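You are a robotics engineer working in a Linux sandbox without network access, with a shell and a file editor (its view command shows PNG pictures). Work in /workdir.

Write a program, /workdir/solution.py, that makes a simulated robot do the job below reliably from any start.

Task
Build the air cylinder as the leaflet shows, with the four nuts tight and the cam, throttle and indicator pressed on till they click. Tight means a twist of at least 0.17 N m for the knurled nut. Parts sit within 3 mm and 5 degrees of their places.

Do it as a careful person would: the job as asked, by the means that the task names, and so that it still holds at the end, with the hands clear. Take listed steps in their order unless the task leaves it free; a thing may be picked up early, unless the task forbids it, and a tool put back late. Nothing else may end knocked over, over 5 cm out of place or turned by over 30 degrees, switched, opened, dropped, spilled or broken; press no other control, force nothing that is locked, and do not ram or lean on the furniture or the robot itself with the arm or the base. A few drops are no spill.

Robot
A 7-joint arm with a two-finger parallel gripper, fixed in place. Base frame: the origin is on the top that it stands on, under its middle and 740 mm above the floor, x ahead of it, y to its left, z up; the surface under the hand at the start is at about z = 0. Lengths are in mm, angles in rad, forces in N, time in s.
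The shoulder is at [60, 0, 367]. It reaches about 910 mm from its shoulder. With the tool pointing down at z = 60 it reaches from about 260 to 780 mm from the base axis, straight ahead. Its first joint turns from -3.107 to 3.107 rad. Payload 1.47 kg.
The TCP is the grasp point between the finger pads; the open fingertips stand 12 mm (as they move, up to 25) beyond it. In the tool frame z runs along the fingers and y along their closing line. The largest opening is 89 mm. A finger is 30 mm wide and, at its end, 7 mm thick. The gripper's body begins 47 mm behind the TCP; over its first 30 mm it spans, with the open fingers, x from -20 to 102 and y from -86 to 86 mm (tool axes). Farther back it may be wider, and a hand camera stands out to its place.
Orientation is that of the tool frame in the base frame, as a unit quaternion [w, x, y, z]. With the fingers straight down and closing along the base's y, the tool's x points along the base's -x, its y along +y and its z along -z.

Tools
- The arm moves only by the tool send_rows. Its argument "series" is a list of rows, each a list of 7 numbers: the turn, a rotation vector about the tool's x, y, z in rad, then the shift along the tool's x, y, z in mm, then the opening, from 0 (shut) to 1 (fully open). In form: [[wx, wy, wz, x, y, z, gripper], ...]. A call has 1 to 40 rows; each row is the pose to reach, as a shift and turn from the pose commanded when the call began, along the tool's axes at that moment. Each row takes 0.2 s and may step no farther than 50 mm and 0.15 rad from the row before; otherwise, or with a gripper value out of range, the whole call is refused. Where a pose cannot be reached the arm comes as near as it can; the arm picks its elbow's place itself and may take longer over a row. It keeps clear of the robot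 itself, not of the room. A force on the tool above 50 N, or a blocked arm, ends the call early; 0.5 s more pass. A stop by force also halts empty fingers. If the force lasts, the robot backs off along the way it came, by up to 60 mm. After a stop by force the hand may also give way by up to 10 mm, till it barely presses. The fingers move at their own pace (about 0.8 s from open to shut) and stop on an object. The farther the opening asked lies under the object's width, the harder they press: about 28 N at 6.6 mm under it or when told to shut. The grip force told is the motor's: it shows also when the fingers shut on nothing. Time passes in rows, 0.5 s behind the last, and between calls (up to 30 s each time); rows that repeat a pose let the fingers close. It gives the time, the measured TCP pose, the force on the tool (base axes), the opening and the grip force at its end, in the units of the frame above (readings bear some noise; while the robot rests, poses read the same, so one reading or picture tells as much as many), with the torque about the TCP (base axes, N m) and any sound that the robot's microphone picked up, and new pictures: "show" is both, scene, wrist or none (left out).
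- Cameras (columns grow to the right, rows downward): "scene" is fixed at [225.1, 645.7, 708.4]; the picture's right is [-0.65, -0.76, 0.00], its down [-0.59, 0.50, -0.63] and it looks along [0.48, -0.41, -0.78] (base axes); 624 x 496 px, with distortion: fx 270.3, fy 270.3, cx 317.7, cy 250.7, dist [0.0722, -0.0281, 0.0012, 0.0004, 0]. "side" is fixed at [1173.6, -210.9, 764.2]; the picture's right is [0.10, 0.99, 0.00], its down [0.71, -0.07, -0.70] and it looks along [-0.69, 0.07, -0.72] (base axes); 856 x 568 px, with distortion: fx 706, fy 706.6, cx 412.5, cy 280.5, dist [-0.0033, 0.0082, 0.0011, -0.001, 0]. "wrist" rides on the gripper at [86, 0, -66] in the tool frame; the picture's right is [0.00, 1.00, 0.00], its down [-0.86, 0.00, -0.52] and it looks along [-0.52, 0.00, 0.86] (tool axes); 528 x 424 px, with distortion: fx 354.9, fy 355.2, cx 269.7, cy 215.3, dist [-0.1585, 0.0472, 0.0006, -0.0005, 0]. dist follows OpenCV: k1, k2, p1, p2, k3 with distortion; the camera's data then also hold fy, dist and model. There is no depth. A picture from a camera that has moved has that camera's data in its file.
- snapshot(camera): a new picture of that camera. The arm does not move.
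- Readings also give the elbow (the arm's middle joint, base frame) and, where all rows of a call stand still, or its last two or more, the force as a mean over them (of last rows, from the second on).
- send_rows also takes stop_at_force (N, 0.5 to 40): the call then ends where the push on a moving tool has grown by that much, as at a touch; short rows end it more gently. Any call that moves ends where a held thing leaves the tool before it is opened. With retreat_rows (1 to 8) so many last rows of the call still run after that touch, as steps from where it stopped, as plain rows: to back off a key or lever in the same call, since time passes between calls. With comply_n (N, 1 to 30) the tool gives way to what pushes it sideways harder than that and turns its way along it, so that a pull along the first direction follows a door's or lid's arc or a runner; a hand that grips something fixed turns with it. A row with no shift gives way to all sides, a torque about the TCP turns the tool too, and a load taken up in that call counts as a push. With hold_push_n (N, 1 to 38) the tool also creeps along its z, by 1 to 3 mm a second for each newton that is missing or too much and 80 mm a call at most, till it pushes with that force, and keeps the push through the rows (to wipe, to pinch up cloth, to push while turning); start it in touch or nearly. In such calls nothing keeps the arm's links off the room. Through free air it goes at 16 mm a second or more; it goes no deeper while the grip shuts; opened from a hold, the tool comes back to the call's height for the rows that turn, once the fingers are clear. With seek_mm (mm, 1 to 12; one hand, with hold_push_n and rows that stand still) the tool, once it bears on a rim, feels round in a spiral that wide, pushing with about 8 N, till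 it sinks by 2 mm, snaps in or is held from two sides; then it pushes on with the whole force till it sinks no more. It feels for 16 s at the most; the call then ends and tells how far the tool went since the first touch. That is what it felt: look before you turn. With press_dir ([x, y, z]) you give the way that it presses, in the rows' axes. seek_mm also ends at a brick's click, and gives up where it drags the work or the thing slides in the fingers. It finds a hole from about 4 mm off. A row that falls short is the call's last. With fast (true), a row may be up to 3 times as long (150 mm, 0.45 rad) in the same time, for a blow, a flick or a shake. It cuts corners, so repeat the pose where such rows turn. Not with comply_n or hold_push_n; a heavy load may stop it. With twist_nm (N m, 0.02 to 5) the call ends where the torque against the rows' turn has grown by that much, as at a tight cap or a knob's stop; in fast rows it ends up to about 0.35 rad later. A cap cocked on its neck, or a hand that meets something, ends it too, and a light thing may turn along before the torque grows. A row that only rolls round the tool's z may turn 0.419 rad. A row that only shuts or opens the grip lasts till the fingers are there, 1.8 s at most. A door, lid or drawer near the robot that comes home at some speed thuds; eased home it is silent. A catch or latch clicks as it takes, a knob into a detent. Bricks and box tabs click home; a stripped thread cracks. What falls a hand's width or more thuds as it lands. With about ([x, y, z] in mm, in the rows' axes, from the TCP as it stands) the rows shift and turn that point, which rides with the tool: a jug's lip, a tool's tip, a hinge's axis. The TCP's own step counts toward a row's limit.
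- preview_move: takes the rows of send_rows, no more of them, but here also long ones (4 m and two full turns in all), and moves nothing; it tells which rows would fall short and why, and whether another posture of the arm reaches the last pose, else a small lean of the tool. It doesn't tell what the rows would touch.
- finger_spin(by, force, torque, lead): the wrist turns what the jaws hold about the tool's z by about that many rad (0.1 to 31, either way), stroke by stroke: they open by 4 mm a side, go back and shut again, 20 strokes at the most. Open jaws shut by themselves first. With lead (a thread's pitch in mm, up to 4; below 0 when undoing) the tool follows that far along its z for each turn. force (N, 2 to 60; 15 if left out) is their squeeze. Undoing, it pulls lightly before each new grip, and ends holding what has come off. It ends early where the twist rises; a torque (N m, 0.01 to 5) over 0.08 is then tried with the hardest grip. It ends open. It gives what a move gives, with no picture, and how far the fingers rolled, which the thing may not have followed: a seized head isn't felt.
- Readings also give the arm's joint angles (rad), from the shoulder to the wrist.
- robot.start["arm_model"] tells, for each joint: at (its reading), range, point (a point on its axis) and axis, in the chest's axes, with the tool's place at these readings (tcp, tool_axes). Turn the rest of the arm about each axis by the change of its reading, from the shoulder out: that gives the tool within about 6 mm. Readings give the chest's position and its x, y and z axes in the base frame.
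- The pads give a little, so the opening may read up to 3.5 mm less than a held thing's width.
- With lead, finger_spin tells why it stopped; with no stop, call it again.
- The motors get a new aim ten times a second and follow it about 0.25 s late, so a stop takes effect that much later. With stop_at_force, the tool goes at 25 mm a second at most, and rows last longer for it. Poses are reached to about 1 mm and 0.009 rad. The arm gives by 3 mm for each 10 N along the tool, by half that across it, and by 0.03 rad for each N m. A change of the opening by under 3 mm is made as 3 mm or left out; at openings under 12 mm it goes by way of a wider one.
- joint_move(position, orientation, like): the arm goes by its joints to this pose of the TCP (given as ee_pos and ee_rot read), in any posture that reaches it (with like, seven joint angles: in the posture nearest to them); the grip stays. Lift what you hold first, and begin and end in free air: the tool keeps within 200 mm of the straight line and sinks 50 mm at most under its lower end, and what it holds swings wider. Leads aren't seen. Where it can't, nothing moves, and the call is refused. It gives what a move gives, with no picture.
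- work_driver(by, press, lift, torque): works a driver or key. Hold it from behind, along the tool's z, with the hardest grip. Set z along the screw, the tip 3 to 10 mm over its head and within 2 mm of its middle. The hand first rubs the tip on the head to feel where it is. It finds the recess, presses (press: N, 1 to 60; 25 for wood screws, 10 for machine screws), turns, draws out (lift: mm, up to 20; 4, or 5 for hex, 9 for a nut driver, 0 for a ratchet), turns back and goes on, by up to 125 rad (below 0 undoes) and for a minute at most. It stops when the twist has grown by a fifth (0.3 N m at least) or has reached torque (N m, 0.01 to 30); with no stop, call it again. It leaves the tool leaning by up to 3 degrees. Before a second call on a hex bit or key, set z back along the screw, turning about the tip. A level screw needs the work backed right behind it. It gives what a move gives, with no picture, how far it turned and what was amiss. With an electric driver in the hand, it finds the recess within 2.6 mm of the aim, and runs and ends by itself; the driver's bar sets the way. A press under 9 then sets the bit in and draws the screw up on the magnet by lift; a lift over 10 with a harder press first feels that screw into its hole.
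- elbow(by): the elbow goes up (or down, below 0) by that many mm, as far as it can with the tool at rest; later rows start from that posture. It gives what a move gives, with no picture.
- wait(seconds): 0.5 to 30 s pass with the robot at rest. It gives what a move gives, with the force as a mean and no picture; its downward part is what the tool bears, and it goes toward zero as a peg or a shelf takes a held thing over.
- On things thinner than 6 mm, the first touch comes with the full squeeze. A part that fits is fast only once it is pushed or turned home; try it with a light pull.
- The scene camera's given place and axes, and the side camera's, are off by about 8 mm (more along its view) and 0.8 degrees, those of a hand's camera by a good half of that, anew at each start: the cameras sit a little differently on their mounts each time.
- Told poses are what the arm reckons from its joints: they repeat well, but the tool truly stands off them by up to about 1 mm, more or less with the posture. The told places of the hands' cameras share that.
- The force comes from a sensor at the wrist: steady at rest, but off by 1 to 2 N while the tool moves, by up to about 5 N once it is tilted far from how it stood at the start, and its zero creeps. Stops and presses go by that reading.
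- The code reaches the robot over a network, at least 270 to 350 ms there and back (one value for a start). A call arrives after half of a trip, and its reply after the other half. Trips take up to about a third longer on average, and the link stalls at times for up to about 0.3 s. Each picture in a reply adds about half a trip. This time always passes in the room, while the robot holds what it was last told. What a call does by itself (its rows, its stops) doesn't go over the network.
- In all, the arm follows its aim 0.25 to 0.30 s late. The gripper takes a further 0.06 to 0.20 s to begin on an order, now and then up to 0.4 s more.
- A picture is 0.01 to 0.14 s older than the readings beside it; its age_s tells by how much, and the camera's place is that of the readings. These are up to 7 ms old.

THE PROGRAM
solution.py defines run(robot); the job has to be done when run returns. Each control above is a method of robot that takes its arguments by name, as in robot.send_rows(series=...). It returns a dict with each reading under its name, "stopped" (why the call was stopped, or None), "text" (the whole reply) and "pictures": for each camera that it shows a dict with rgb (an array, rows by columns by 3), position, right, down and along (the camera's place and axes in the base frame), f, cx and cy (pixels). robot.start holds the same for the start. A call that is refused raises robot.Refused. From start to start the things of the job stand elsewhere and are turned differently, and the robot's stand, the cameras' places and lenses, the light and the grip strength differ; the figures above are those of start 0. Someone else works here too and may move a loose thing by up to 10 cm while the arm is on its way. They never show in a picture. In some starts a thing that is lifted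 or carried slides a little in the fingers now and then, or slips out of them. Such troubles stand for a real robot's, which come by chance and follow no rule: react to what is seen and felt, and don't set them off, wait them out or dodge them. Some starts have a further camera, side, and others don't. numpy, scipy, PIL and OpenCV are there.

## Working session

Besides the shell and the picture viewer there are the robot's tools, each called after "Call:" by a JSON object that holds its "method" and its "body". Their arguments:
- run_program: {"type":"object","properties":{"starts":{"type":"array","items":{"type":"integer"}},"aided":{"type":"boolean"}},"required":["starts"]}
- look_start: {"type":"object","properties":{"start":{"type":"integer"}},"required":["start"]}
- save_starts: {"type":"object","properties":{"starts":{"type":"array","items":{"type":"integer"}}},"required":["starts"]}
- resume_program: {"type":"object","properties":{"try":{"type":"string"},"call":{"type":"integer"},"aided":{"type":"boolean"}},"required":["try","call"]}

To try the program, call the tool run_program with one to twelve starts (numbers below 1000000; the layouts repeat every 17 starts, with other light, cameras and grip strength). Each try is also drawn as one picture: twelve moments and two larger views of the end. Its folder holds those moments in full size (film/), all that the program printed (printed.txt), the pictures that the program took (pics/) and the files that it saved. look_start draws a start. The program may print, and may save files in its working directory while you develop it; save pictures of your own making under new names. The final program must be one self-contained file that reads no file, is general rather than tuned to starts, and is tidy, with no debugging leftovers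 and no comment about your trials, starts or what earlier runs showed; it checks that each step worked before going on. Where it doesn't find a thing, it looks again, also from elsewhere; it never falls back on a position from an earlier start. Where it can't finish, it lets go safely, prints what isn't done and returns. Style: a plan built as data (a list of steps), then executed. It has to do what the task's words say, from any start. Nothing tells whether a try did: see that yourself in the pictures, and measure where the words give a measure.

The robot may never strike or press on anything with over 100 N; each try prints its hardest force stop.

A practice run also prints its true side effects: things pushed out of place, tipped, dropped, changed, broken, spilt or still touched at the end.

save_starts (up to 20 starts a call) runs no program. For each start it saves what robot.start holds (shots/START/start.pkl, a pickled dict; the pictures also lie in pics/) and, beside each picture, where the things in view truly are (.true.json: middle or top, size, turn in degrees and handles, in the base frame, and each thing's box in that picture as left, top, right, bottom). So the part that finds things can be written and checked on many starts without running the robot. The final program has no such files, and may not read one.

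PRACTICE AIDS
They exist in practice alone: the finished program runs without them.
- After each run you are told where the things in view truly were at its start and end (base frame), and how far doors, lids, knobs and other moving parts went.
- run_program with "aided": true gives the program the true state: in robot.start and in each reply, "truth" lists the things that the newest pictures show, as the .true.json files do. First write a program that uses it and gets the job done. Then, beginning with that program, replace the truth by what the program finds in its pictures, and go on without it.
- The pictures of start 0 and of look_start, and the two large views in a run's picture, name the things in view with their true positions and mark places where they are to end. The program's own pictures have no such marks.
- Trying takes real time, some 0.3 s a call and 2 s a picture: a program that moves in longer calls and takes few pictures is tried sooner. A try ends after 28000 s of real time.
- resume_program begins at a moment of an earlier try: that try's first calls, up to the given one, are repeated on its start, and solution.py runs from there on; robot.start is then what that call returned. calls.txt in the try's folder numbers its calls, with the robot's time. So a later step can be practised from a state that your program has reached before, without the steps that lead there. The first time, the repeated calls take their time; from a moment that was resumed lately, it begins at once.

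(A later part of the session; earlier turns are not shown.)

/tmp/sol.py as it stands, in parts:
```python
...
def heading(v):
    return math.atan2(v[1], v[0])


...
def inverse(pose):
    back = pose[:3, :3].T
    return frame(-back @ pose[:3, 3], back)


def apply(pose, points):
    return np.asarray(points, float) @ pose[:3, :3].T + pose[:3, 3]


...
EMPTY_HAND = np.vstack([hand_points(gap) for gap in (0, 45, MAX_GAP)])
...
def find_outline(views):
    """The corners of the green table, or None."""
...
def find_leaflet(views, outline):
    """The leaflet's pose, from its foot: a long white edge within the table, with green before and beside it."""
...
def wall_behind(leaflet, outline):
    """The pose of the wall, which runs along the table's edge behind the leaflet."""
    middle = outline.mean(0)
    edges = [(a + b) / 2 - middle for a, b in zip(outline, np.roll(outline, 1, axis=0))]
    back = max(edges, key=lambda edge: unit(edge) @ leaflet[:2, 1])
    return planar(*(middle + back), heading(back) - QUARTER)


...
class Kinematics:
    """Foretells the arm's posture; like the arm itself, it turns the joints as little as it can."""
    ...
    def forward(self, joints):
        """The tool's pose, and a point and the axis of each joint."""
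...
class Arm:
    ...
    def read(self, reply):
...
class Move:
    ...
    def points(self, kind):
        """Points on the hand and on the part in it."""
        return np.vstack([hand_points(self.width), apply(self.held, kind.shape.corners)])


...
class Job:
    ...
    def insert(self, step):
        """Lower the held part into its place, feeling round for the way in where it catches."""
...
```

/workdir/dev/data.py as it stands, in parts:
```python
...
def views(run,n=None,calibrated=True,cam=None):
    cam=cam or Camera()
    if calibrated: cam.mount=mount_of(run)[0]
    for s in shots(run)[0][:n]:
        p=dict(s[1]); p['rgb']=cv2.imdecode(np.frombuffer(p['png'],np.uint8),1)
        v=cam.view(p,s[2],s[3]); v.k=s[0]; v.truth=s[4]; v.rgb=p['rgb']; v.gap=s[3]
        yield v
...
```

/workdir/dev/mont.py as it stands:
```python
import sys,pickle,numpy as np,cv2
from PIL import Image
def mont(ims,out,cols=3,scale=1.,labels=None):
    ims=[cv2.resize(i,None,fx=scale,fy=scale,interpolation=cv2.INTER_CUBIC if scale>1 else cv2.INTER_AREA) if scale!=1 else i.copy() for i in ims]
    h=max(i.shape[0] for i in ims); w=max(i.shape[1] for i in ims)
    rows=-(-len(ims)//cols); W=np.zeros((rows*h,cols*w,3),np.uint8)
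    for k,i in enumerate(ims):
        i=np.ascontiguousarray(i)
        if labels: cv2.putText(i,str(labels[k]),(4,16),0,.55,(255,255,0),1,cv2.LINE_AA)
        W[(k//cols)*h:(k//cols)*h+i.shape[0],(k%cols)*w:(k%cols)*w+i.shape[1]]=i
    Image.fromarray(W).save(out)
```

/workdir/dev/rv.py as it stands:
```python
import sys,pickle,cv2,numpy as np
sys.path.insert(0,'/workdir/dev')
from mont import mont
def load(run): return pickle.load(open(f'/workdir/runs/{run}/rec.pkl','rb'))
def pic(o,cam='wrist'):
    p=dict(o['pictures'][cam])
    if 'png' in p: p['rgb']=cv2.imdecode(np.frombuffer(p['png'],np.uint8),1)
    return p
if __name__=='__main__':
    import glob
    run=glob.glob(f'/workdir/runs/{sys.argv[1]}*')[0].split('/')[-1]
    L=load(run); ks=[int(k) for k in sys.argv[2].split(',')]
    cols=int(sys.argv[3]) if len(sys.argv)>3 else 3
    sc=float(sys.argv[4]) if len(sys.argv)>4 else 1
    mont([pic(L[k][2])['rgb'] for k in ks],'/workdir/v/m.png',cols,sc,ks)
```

View /workdir/runs/020_start148/film.png

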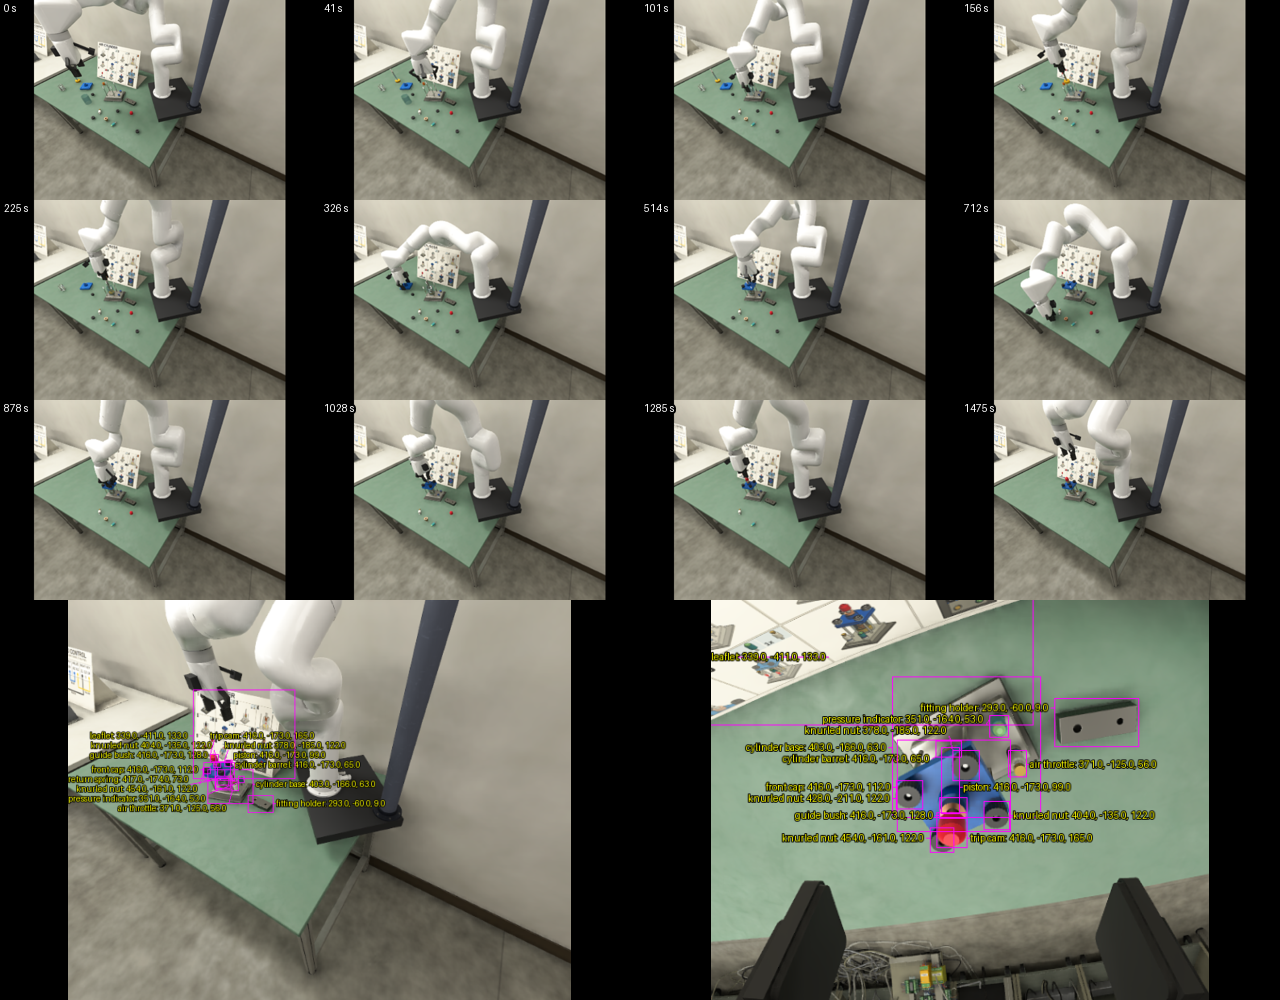

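```bash
cd /workdir; cat > dev/t20.py <<'EOF'
exec(open('/workdir/dev/data.py').read())
for run in sys.argv[1:]:
    run=glob.glob(f'/workdir/runs/{run}*')[0].split('/')[-1]
    L=load(run); kin=Kinematics(L[0][2]); V=list(views(run,7,False)); ol=find_outline(V); lf=find_leaflet(V,ol); W=inverse(wall_behind(lf,ol))
    print(run,'wall at',inverse(W)[:2,3],math.degrees(heading(inverse(W)[:3,1])),'shoulder',apply(W,kin.points[1])[1])
    R=[]
    for k,(n,kw,o) in enumerate(L):
        if isinstance(o,dict) and 'joint angles' in o:
            q=np.array(o['joint angles']); T,P,A=kin.forward(q)
            R.append((apply(W,P[3])[1],k,n,o['t'],q,np.array(o['ee_pos']),apply(W,P[5])[1],apply(W,apply(T,EMPTY_HAND))[:,1].max(),o['stopped']))
    for r in sorted(R,key=lambda r:-r[0])[:5]: print('  elbow',round(r[0]),*r[1:])
    for r in sorted(R,key=lambda r:-max(r[6],r[7]))[:2]: print('  hand',round(r[0]),*r[1:])
EOF
python dev/t20.py 020_start148 020_start149 020_start152 020_start136 020_start144 020_start150; sed -n '/^\[228/,/^\[293/p' runs/020_start148/notes.txt | cut -c1-170;  sed -n '/^\[308/,/^\[337/p' runs/020_start148/notes.txt | cut -c1-170
```

```text
020_start148 wall at [ 172.67 -506.3 ] -134.69029872140908 shoulder -280.6270139899475
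  elbow -75 331 send_rows 794.1 [ 1.24 -1.02 -1.68  2.31 -1.21  1.14 -1.79] [ 429.5 -209.6  150.2] -324.6734382446277 -303.0426142725996 None
  elbow -75 332 send_rows 795.2 [ 1.24 -1.02 -1.68  2.31 -1.21  1.14 -1.79] [ 429.4 -209.7  149.9] -324.844526337259 -303.7912245479333 None
  elbow -75 327 send_rows 782.4 [ 1.24 -1.02 -1.68  2.31 -1.21  1.14 -1.78] [ 429.1 -209.9  149.8] -324.53049980380007 -303.11928712227615 None
  elbow -75 328 send_rows 783.5 [ 1.24 -1.02 -1.68  2.31 -1.21  1.14 -1.78] [ 429.  -210.   149.5] -324.53049980380007 -303.1646759077989 None
  elbow -75 333 send_rows 796.9 [ 1.24 -1.02 -1.68  2.31 -1.2   1.14 -1.78] [ 428.3 -210.5  149.7] -324.19210731586224 -302.4145289528111 None
  hand -360 581 send_rows 1423.0 [-1.31 -0.44  0.79  2.94  1.48  0.56  1.27] [ 330.9 -164.5  174.3] -333.6265334312969 -192.15737915292243 None
  hand -251 585 send_rows 1432.0 [-1.3   0.27  0.68  2.68  2.3   0.18  0.15] [ 332.3 -165.1   76.5] -326.8916195702379 -192.69860368352835 stopped in row 8: the force on the tool changed by as much as was asked; the commanded pose now lies on the row's line, as far along as the tool got
020_start149 wall at [  59.22 -613.59] -135.46205970482282 shoulder -430.7102407308019
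  elbow -267 691 send_rows 1786.3 [-2.21  0.63  1.56  2.78  0.07  0.26 -1.51] [421.4 -97.4 173.6] -466.6313139006006 -402.78021241266174 None
  elbow -268 693 send_rows 1788.9 [-2.21  0.63  1.56  2.78  0.07  0.26 -1.51] [421.6 -97.5 173.6] -467.5084850555811 -403.69977130500047 None
  elbow -271 694 send_rows 1795.8 [-1.61  0.92  0.85  2.63 -0.04 -0.07 -1.73] [421.1 -98.6  31.9] -475.1188474928119 -400.54067315004596 None
  elbow -271 697 send_rows 1799.5 [-1.63  0.9   0.87  2.65 -0.04 -0.05 -1.72] [420.9 -98.   40.4] -475.1731668202991 -401.5083213938057 None
  elbow -272 696 send_rows 1798.1 [-1.61  0.93  0.84  2.63 -0.04 -0.07 -1.73] [420.8 -98.5  31. ] -476.01708505574084 -401.4702126383885 None
  hand -431 1 send_rows 1.3 [-1.31 -0.17  0.04  2.01  0.01  1.3   1.87] [ 188.8 -409.6  399.6] -269.7791561404908 -131.80133222218774 None
  hand -425 0 start 0.0 [-1.32 -0.12  0.06  2.2   0.01  1.06  1.87] [ 189.1 -409.8  315.5] -270.4188614627486 -132.24505718571862 None
020_start152 wall at [ 108.77 -577.43] -133.99490357346644 shoulder -381.6003990224544
  elbow -232 507 send_rows 1252.7 [-1.64  0.75  0.8   2.39 -1.27  0.54 -1.61] [ 361.8 -239.6   26.9] -355.1081362533063 -337.61302741827774 stopped in row 5: the force on the tool changed by as much as was asked; the commanded pose now lies on the row's line, as far along as the tool got
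  elbow -232 508 send_rows 1254.3 [-1.64  0.75  0.8   2.39 -1.27  0.54 -1.61] [ 361.7 -239.5   26.9] -355.1081362533063 -337.61302741827774 None
  elbow -232 506 send_rows 1250.8 [-1.66  0.74  0.82  2.4  -1.25  0.55 -1.62] [ 361.6 -239.3   32.1] -356.2416700734545 -338.3434528976918 None
  elbow -233 505 send_rows 1248.8 [-1.71  0.69  0.89  2.43 -1.18  0.57 -1.67] [ 362.2 -239.5   51.6] -358.5416908374015 -338.36584855694645 None
  elbow -236 509 send_rows 1255.8 [-1.72  0.67  0.9   2.44 -1.16  0.56 -1.69] [ 361.9 -239.1   55. ] -358.8815393933948 -337.97148930797596 None
  hand -411 106 send_rows 241.1 [-0.58  1.43 -0.5   0.83  0.26  0.69  0.83] [ 550.5 -581.    23.8] -374.0350803247999 -220.97971136373837 None
  hand -413 109 send_rows 245.9 [-0.58  1.41 -0.5   0.84  0.26  0.7   0.82] [ 551.5 -580.5   32.6] -374.8730852782344 -221.5005418271807 None
020_start136 wall at [ 138.49 -548.81] -134.33379265222982 shoulder -337.63294113623743
  elbow -117 268 send_rows 627.7 [ 0.35 -1.19  0.38  2.81  0.43  1.67 -2.75] [130.5 144.7 313.4] -454.7847740644562 -393.3142337386662 None
  elbow -117 188 send_rows 444.4 [ 0.34 -1.19  0.39  2.81  0.44  1.68 -2.75] [130.  144.9 313.4] -454.22165000729734 -393.00605697472866 None
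  elbow -118 428 send_rows 992.3 [ 0.35 -1.19  0.39  2.81  0.43  1.68 -2.75] [130.3 144.8 314.2] -454.7442351187895 -393.5359957524393 None
  elbow -118 348 send_rows 807.2 [ 0.34 -1.19  0.39  2.81  0.44  1.68 -2.76] [129.8 144.3 313.7] -454.34002209635025 -392.5754562409 None
  elbow -120 108 send_rows 257.8 [ 0.33 -1.19  0.39  2.8   0.44  1.69 -2.76] [130.1 144.7 315.2] -456.1366068423673 -393.6894065756834 None
  hand -313 302 send_rows 710.6 [-0.87  0.03 -0.39  2.11  0.02  0.81 -0.01] [ 222.  -487.4  313.2] -159.17460069920432 -22.912360180831683 None
  hand -313 142 send_rows 344.2 [-0.87  0.03 -0.38  2.11  0.02  0.8  -0.01] [ 223.1 -487.3  313.6] -159.62034753248858 -23.242526203423154 None
020_start144 wall at [ 580. -435.] -90.0 shoulder -434.90000000000003
  elbow -363 169 send_rows 375.4 [-0.74  0.36  0.69  2.21 -0.13  0.53 -0.86] [565.9  -5.4 172.6] -391.72181406436914 -320.39012333801935 None
  elbow -376 154 send_rows 347.2 [-0.29  0.71  0.14  2.06 -0.32  0.25  0.24] [586.7 -63.9  28.9] -365.4755921072292 -282.4213578464959 stopped in row 7: the force on the tool changed by as much as was asked; the commanded pose now lies on the row's line, as far along as the tool got
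  elbow -376 155 send_rows 348.9 [-0.29  0.71  0.14  2.06 -0.32  0.25  0.24] [586.7 -63.8  28.9] -365.4755921072292 -282.4213578464959 None
  elbow -376 153 send_rows 345.0 [-0.29  0.7   0.14  2.07 -0.32  0.26  0.24] [586.5 -63.8  34.2] -366.21930412402867 -283.11018014815374 None
  elbow -377 152 send_rows 342.3 [-0.33  0.6   0.19  2.1  -0.3   0.34  0.22] [587.2 -64.   70.9] -367.7657136999077 -283.0827251420708 None
  hand -430 0 start 0.0 [-0.55 -0.14  0.03  2.22  0.    1.06  2.62] [ 428.2 -210.6  317.9] -262.38426237264014 -135.95517042437007 None
  hand -437 1 send_rows 1.4 [-0.55 -0.19  0.02  2.03  0.01  1.3   2.62] [ 427.6 -210.4  399.8] -262.40793497750485 -136.02642914698964 None
020_start150 wall at [ 472.5 -325. ] -90.0 shoulder -325.00000000000006
  elbow -186 104 send_rows 237.3 [-0.62  1.19  0.7   1.63  0.66  0.68 -2.25] [656.8 129.   51.1] -277.41604424455727 -172.70193827457862 None
  elbow -187 103 send_rows 236.0 [-0.61  1.22  0.69  1.59  0.66  0.69 -2.26] [657.3 129.3  36.5] -276.44985857106985 -171.93082484731755 None
  elbow -188 100 send_rows 232.1 [-0.6   1.24  0.68  1.58  0.65  0.69 -2.26] [658.  128.9  28.4] -276.9416334850182 -172.3724342123098 None
  elbow -188 102 send_rows 234.5 [-0.6   1.24  0.68  1.58  0.65  0.69 -2.26] [657.9 129.   28.4] -276.9416334850182 -172.2731938331195 None
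  elbow -193 97 send_rows 222.6 [-0.69  0.9   0.76  1.75  0.71  0.78 -2.11] [657.5 130.6 172.6] -273.6211148804616 -173.2047328615902 None
  hand -187 103 send_rows 236.0 [-0.61  1.22  0.69  1.59  0.66  0.69 -2.26] [657.3 129.3  36.5] -276.44985857106985 -171.93082484731755 None
  hand -188 102 send_rows 234.5 [-0.6   1.24  0.68  1.58  0.65  0.69 -2.26] [657.9 129.   28.4] -276.9416334850182 -172.2731938331195 None
[228 t=504 rt=453 cpu=23] probe [ 28.07 -27.67 120.5 ] [-0.5 -0.5 -0.1]
[230 t=509 rt=463 cpu=23] stroke 2.8 [ 1.7 -3.7 -6.8] 21.7 
[234 t=524 rt=490 cpu=23] stroke 7.84 [ 0.7 -5.7 -0.4] 21.3 
[238 t=540 rt=531 cpu=23] stroke 13.05 [-13.   -6.1   4.8] 21.3 
[242 t=553 rt=563 cpu=23] stroke 17.6 [ 2.7 -1.3 -1.3] 21.7 
[246 t=569 rt=597 cpu=23] stroke 22.79 [-3.8 -4.7 -0.7] 21.7 
[250 t=584 rt=628 cpu=23] stroke 27.97 [-8.5 -4.3  0.6] 21.3 
[254 t=600 rt=656 cpu=23] stroke 33.17 [-10.   -4.4   2.7] 22.0 
[258 t=618 rt=690 cpu=23] stroke 38.07 [-6.9  0.6 -0.7] 21.3 
[262 t=633 rt=716 cpu=23] stroke 43.14 [-3.4 -0.7 -0.5] 22.0 
[266 t=644 rt=740 cpu=24] stroke 48.34 [-6.7 -2.3 -1.2] 21.3 
[270 t=658 rt=767 cpu=24] stroke 50.0 [-10.7  -1.6   2.7] 21.3 
[273 t=661 rt=772 cpu=24] base Fit(x=array([-0.35, -0.15, -0.  ]), match=0.12413330078125, count=90)
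[273 t=661 rt=772 cpu=24] seated nut Fit(x=array([ 0.17, -0.37, -0.09]), match=0.1953963127689085, count=69)
[275 t=663 rt=774 cpu=24] base Fit(x=array([-0.09,  0.07, -0.  ]), match=0.12297901417474327, count=159)
[275 t=663 rt=774 cpu=24] seated nut Fit(x=array([-0.12,  0.29,  0.77]), match=0.32705798515906703, count=78)
[277 t=667 rt=776 cpu=24] base Fit(x=array([0.62, 0.81, 0.  ]), match=0.2526313518655711, count=290)
[277 t=667 rt=776 cpu=24] seated nut Fit(x=array([ 0.02,  0.46, -0.11]), match=0.15088806689625056, count=71)
[279 t=670 rt=779 cpu=24] base Fit(x=array([ 1.46, -0.69,  0.  ]), match=0.22032743729885268, count=318)
[279 t=670 rt=779 cpu=24] seated nut Fit(x=array([0.33, 0.28, 0.43]), match=0.12365618730202699, count=78)
[279 t=670 rt=779 cpu=24] TROUBLE the nut is not in its place
[283 t=676 rt=783 cpu=24] refind [(0.75, array([10.4 , -0.41,  0.1 ])), (0.39, array([ 8.82,  0.65, -3.25]))]
[283 t=676 rt=783 cpu=24] base Fit(x=array([-0.3 ,  0.01, -0.  ]), match=0.757263233296646, count=307)
[285 t=680 rt=786 cpu=24] base Fit(x=array([-0.08,  0.17, -0.  ]), match=0.6880587483500387, count=182)
[285 t=680 rt=786 cpu=24] seated nut Fit(x=array([-0.39, -0.21,  0.1 ]), match=0.6445836551853867, count=61)
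[287 t=682 rt=788 cpu=25] base Fit(x=array([0.18, 0.52, 0.  ]), match=0.6079307779607414, count=239)
[290 t=692 rt=803 cpu=25] stroke 3.37 [ 2.2  0.8 -0.6] 21.3 stopped in row 11: the to
[293 t=695 rt=806 cpu=25] base Fit(x=array([ 0.32, -0.55,  0.  ]), match=0.648570983390498, count=369)
[308 t=729 rt=838 cpu=25] probe [ 27.86  27.43 120.  ] [-0.2  0.3 -0.9]
[310 t=733 rt=846 cpu=25] stroke 2.65 [ 3.9 -3.  -6.4] 22.0 
[314 t=744 rt=861 cpu=25] stroke 7.85 [-4.2 -2.6 -1.1] 22.0 
[318 t=755 rt=877 cpu=25] stroke 13.05 [-4.7 -2.  -0.5] 21.7 
[322 t=767 rt=896 cpu=25] stroke 18.24 [-5.1 -1.8 -0.8] 21.7 
[326 t=778 rt=916 cpu=25] stroke 23.45 [ 0.3 -1.5 -0.9] 21.3 
[330 t=790 rt=942 cpu=25] stroke 28.65 [-2.2 -2.  -1. ] 21.3 
[334 t=798 rt=955 cpu=25] stroke 28.7 [-1.9 -1.7 -0.3] 21.3 stopped in row 3: the arm
[337 t=801 rt=959 cpu=26] base Fit(x=array([0.52, 0.4 , 0.  ]), match=0.6235458374023437, count=120)
```

```bash
cd /workdir; cat > dev/dj.py <<'EOF'
import sys,glob; sys.path.insert(0,'/workdir/dev')
from rv import *
np.set_printoptions(precision=2,suppress=True,linewidth=200)
run=glob.glob(f'/workdir/runs/{sys.argv[1]}*')[0].split('/')[-1]
L=load(run)
for rng in sys.argv[2:]:
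  a,b=map(int,rng.split('-'))
  for k in range(a,min(b+1,len(L))):
    n,kw,o=L[k]
    if isinstance(o,str): print(k,n,o); continue
    if n=='snapshot': continue
    print(k,n[:4],o['t'],len(kw.get('series',[])),np.array(o['joint angles']),np.round(o['elbow']),o['ee_pos'],o['force'],o['finger_gap'],(o['stopped'] or '')[:60],o.get('heard') or '')
print(L[0][2]['arm_model']['range'])
EOF
python dev/dj.py 020_start148 176-192 226-246 308-336
```

```text
176 send 382.1 8 [ 1.64 -0.29 -2.    2.41 -0.44  0.65  0.28] [ 115. -102.  641.] [455.1, -144.4, 166.3] [-0.3, 0.1, -1.0] 21.7  
178 send 384.2 3 [ 1.66 -0.31 -2.03  2.41 -0.47  0.64  0.3 ] [ 117. -107.  639.] [454.9, -144.3, 161.0] [0.0, -0.2, -1.1] 21.7  
179 send 385.8 7 [ 1.68 -0.32 -2.05  2.4  -0.49  0.64  0.32] [ 119. -110.  637.] [455.4, -144.2, 157.3] [-0.6, -0.1, -0.3] 21.7 stopped in row 4: the force on the tool changed by as much a 
180 send 388.0 7 [ 1.7  -0.34 -2.07  2.4  -0.52  0.64  0.33] [ 121. -115.  635.] [454.8, -144.3, 152.2] [-1.0, -0.1, -0.1] 21.7 stopped in row 7: the force on the tool changed by as much a 
181 send 389.3 2 [ 1.7  -0.34 -2.08  2.4  -0.52  0.64  0.33] [ 121. -114.  635.] [454.8, -144.2, 152.2] [-0.5, 0.3, -0.7] 21.7  
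182 send 391.8 8 [ 2.15 -0.2  -2.52  2.42 -0.21  0.57  2.76] [140. -67. 646.] [456.4, -144.4, 151.7] [2.1, 0.4, -2.2] 21.7  
183 send 395.9 15 [ 1.42 -0.79 -1.75  2.34 -1.03  0.95 -1.88] [  80. -220.  567.] [454.9, -144.0, 151.9] [-0.4, 0.3, -0.9] 26.4  
184 send 397.0 1 [ 1.43 -0.79 -1.76  2.34 -1.03  0.94 -1.87] [  81. -220.  566.] [454.9, -144.3, 150.0] [0.1, 0.1, -0.8] 26.4  
185 send 398.7 2 [ 1.43 -0.79 -1.76  2.34 -1.03  0.94 -1.87] [  81. -220.  566.] [454.9, -144.3, 150.0] [-0.2, 0.2, -0.7] 21.7  
186 send 403.2 14 [ 2.12 -0.21 -2.49  2.43 -0.23  0.56  2.77] [140. -69. 645.] [454.7, -144.7, 149.0] [1.5, -1.3, -3.6] 21.7  
187 send 408.1 15 [ 1.43 -0.78 -1.76  2.35 -1.03  0.93 -1.88] [  80. -219.  567.] [455.0, -143.8, 149.5] [-0.4, 0.1, -0.4] 26.4  
188 send 409.3 1 [ 1.43 -0.78 -1.77  2.35 -1.03  0.93 -1.87] [  82. -218.  569.] [455.1, -143.7, 149.4] [-0.5, -0.2, -0.7] 26.4  
189 send 411.0 2 [ 1.43 -0.78 -1.77  2.35 -1.03  0.93 -1.87] [  82. -218.  569.] [454.9, -144.1, 149.4] [-1.0, -0.9, -0.2] 21.7  
190 send 415.4 14 [ 2.16 -0.2  -2.53  2.43 -0.22  0.56  2.76] [141. -67. 645.] [454.7, -144.8, 148.7] [-1.2, -0.7, -2.5] 21.7  
191 send 420.1 14 [ 1.44 -0.78 -1.77  2.34 -1.03  0.93 -1.89] [  82. -218.  569.] [455.8, -144.8, 149.2] [-0.4, 0.0, -0.5] 26.4  
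192 send 421.2 1 [ 1.44 -0.78 -1.77  2.34 -1.03  0.93 -1.89] [  82. -218.  569.] [455.8, -144.6, 149.3] [-0.4, -0.2, -0.7] 26.4  
227 send 502.2 3 [ 1.03 -0.22 -1.58  2.59 -0.41  0.59  0.11] [ 72. -82. 653.] [383.6, -179.5, 161.0] [-0.4, -0.1, -0.9] 22.0  
228 send 504.4 7 [ 1.14 -0.22 -1.69  2.59 -0.41  0.56  0.11] [ 78. -85. 652.] [383.5, -180.1, 152.9] [-0.5, -0.5, -0.1] 22.0 stopped in row 6: the force on the tool changed by as much a 
229 send 505.7 2 [ 1.14 -0.22 -1.69  2.59 -0.41  0.56  0.11] [ 78. -85. 652.] [383.5, -180.1, 152.9] [-0.6, -0.3, -0.3] 22.0  
230 send 508.6 8 [ 1.41 -0.05 -1.93  2.61 -0.1   0.52  2.69] [103. -41. 659.] [383.4, -180.8, 152.6] [1.7, -3.7, -6.8] 21.7  
231 send 514.0 15 [ 1.06 -0.75 -1.61  2.52 -1.03  0.91 -1.25] [   7. -200.  581.] [384.1, -181.7, 155.6] [-0.4, -0.2, -0.7] 26.8 stopped in row 15: the arm was blocked (forearm on something 
232 send 518.0 6 [ 1.07 -0.76 -1.62  2.51 -1.06  0.92 -1.68] [   9. -203.  578.] [384.6, -186.8, 153.4] [-0.6, -0.1, -0.5] 26.8 stopped in row 6: the arm was blocked (forearm on something  
233 send 519.7 2 [ 1.07 -0.76 -1.62  2.51 -1.06  0.92 -1.68] [   8. -203.  578.] [384.2, -186.9, 153.3] [-2.4, -0.8, -0.5] 21.7  
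234 send 523.8 14 [ 1.48 -0.07 -2.01  2.6  -0.16  0.52  2.73] [103. -46. 658.] [384.8, -188.2, 153.0] [0.7, -5.7, -0.4] 21.3  
235 send 530.9 14 [ 1.05 -0.74 -1.61  2.51 -1.05  0.93 -1.38] [   7. -199.  582.] [382.2, -191.5, 156.2] [-0.4, -0.2, -0.9] 26.4 stopped in row 14: the arm was blocked (forearm on something 
236 send 534.2 5 [ 1.07 -0.75 -1.63  2.52 -1.07  0.93 -1.83] [  10. -202.  580.] [380.1, -185.1, 150.3] [-1.1, -0.9, -0.5] 26.8 stopped in row 5: the arm was blocked (forearm on something  
237 send 535.9 2 [ 1.07 -0.75 -1.63  2.52 -1.07  0.93 -1.83] [   9. -202.  580.] [378.0, -186.8, 149.9] [-5.9, -3.1, 0.8] 21.7  
238 send 540.5 15 [ 1.48 -0.05 -2.02  2.61 -0.17  0.53  2.75] [104. -41. 659.] [374.5, -187.5, 150.4] [-13.0, -6.1, 4.8] 21.3  
239 send 545.2 14 [ 1.06 -0.81 -1.62  2.5  -1.11  0.98 -1.06] [   3. -212.  568.] [378.9, -192.0, 151.0] [-0.9, -1.1, -1.2] 26.8 stopped in row 14: the arm was blocked (forearm on something 
240 send 547.6 7 [ 1.07 -0.76 -1.63  2.51 -1.08  0.95 -1.16] [   8. -203.  578.] [378.8, -194.1, 151.3] [-0.4, -0.3, -0.5] 26.4 stopped in row 3: the arm was blocked (forearm on something  
241 send 549.3 2 [ 1.06 -0.76 -1.63  2.51 -1.08  0.95 -1.16] [   7. -203.  578.] [376.5, -193.7, 150.5] [-5.0, 1.0, 0.4] 22.0  
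242 send 553.3 13 [ 1.46 -0.09 -2.01  2.59 -0.23  0.52  2.79] [102. -52. 657.] [378.8, -193.5, 149.6] [2.7, -1.3, -1.3] 21.7  
243 send 559.6 14 [ 1.06 -0.75 -1.62  2.5  -1.09  0.95 -1.53] [   8. -202.  579.] [379.1, -199.8, 153.9] [-0.1, -0.3, -0.7] 26.8 stopped in row 14: the arm was blocked (forearm on something 
244 send 563.1 7 [ 1.07 -0.74 -1.63  2.51 -1.06  0.93 -1.82] [   9. -201.  581.] [377.5, -192.2, 150.8] [-0.5, -0.8, -0.7] 26.8 stopped in row 7: the arm was blocked (forearm on something  
245 send 564.6 2 [ 1.06 -0.74 -1.63  2.51 -1.06  0.94 -1.82] [   8. -200.  581.] [375.4, -193.1, 150.1] [-5.4, -2.5, 0.9] 22.0  
246 send 568.7 14 [ 1.49 -0.07 -2.05  2.59 -0.21  0.53  2.78] [103. -49. 657.] [375.4, -193.2, 149.4] [-3.8, -4.7, -0.7] 21.7  
308 send 729.4 7 [ 1.36 -0.54 -1.9   2.37 -0.79  0.76  0.52] [  75. -171.  610.] [427.7, -209.9, 152.0] [-0.2, 0.3, -0.9] 22.0 stopped in row 7: the force on the tool changed by as much a 
309 send 730.6 2 [ 1.36 -0.54 -1.9   2.37 -0.79  0.76  0.52] [  75. -171.  610.] [427.7, -209.9, 152.0] [-0.5, 0.1, -0.6] 22.0  
310 send 733.1 8 [ 1.8  -0.24 -2.34  2.41 -0.31  0.58  2.84] [121. -95. 643.] [428.3, -211.2, 151.3] [3.9, -3.0, -6.4] 22.0  
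311 send 737.7 14 [ 1.24 -0.96 -1.69  2.32 -1.16  1.09 -1.81] [  29. -247.  530.] [428.0, -210.2, 152.1] [0.3, 0.0, -1.0] 26.8  
312 send 738.8 1 [ 1.24 -0.96 -1.7   2.32 -1.17  1.09 -1.81] [  30. -248.  529.] [428.0, -209.8, 149.8] [0.0, -0.3, -0.7] 26.8  
313 send 740.5 2 [ 1.24 -0.96 -1.7   2.32 -1.16  1.09 -1.81] [  30. -248.  530.] [426.6, -210.8, 149.8] [-3.5, -1.3, 0.5] 22.0  
314 send 744.3 15 [ 1.8  -0.25 -2.35  2.41 -0.33  0.58  2.85] [121. -96. 642.] [426.5, -211.1, 148.7] [-4.2, -2.6, -1.1] 22.0  
315 send 748.7 14 [ 1.24 -0.97 -1.7   2.32 -1.17  1.09 -1.81] [  28. -249.  527.] [427.9, -210.3, 149.5] [-0.3, -0.3, -0.9] 26.8  
316 send 749.8 1 [ 1.24 -0.97 -1.7   2.32 -1.17  1.09 -1.81] [  29. -249.  528.] [428.1, -210.1, 149.7] [-0.4, -0.1, -0.5] 26.8  
317 send 751.5 2 [ 1.24 -0.96 -1.7   2.32 -1.17  1.09 -1.8 ] [  30. -248.  529.] [426.8, -210.8, 149.7] [-3.5, -1.1, 1.0] 21.7  
318 send 755.1 14 [ 1.77 -0.26 -2.31  2.41 -0.36  0.59  2.87] [ 120. -100.  641.] [426.6, -211.1, 148.6] [-4.7, -2.0, -0.5] 21.7  
319 send 759.9 15 [ 1.23 -1.   -1.69  2.31 -1.19  1.11 -1.8 ] [  27. -253.  521.] [428.1, -210.8, 149.6] [-0.1, -0.2, -0.5] 26.8  
320 send 761.0 1 [ 1.24 -0.99 -1.69  2.31 -1.19  1.11 -1.8 ] [  27. -252.  522.] [428.1, -210.7, 149.5] [-0.3, -0.3, -0.7] 26.8  
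321 send 762.6 2 [ 1.24 -0.99 -1.69  2.31 -1.18  1.12 -1.8 ] [  28. -252.  522.] [427.0, -210.9, 149.2] [-6.3, -0.9, 1.5] 21.7  
322 send 766.7 14 [ 1.75 -0.27 -2.29  2.4  -0.37  0.59  2.88] [ 118. -103.  640.] [426.5, -211.4, 148.0] [-5.1, -1.8, -0.8] 21.7  
323 send 771.2 14 [ 1.24 -1.02 -1.68  2.31 -1.21  1.14 -1.8 ] [  26. -255.  517.] [429.0, -210.8, 150.7] [-0.3, 0.0, -0.9] 26.4  
324 send 772.3 1 [ 1.24 -1.02 -1.68  2.31 -1.21  1.14 -1.79] [  27. -255.  516.] [428.8, -210.6, 150.1] [-0.2, 0.4, -0.9] 26.4  
325 send 773.8 2 [ 1.24 -1.02 -1.68  2.31 -1.21  1.14 -1.78] [  27. -256.  516.] [428.6, -210.7, 149.7] [-2.6, -4.0, -0.6] 21.3  
326 send 778.3 15 [ 1.73 -0.28 -2.27  2.4  -0.39  0.59  2.88] [ 117. -106.  639.] [428.4, -210.9, 148.6] [0.3, -1.5, -0.9] 21.3  
327 send 782.4 15 [ 1.24 -1.02 -1.68  2.31 -1.21  1.14 -1.78] [  27. -256.  515.] [429.1, -209.9, 149.8] [-0.1, -0.1, -0.7] 26.4  
328 send 783.5 1 [ 1.24 -1.02 -1.68  2.31 -1.21  1.14 -1.78] [  27. -256.  515.] [429.0, -210.0, 149.5] [-0.2, -0.1, -0.8] 26.4  
329 send 785.9 2 [ 1.24 -1.02 -1.68  2.31 -1.2   1.14 -1.78] [  27. -256.  516.] [428.0, -209.5, 149.8] [-0.9, -0.1, -0.6] 21.3 stopped in row 1: the arm was blocked (forearm on something  
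330 send 790.0 14 [ 1.72 -0.27 -2.27  2.4  -0.38  0.59  2.88] [ 117. -105.  640.] [427.0, -210.6, 148.8] [-2.2, -2.0, -1.0] 21.3  
331 send 794.1 15 [ 1.24 -1.02 -1.68  2.31 -1.21  1.14 -1.79] [  27. -256.  515.] [429.5, -209.6, 150.2] [-0.7, -1.0, -0.9] 26.4  
332 send 795.2 1 [ 1.24 -1.02 -1.68  2.31 -1.21  1.14 -1.79] [  27. -256.  515.] [429.4, -209.7, 149.9] [-0.4, -0.1, -0.4] 26.4  
333 send 796.9 2 [ 1.24 -1.02 -1.68  2.31 -1.2   1.14 -1.78] [  27. -256.  515.] [428.3, -210.5, 149.7] [-4.7, -4.4, -0.7] 21.3  
334 send 798.2 15 [ 1.24 -1.02 -1.68  2.31 -1.2   1.14 -1.74] [  27. -256.  516.] [428.7, -210.4, 149.7] [-1.9, -1.7, -0.3] 21.3 stopped in row 3: the arm was blocked (forearm on something  
335 send 799.7 2 [ 1.24 -1.02 -1.68  2.31 -1.2   1.14 -1.74] [  27. -256.  516.] [428.7, -210.4, 149.6] [-0.2, -0.3, -0.3] 26.4  
336 send 801.0 2 [ 1.21 -1.   -1.62  2.31 -1.15  1.17 -1.76] [  22. -250.  523.] [428.6, -209.9, 170.4] [-0.3, 0.0, -1.3] 26.4  
[[-3.05433, 3.05433], [-2.02458, 2.05949], [-3.05433, 3.05433], [-0.05236, 3.15905], [-3.05433, 3.05433], [-1.65806, 3.10669], [-3.05433, 3.05433]]
```

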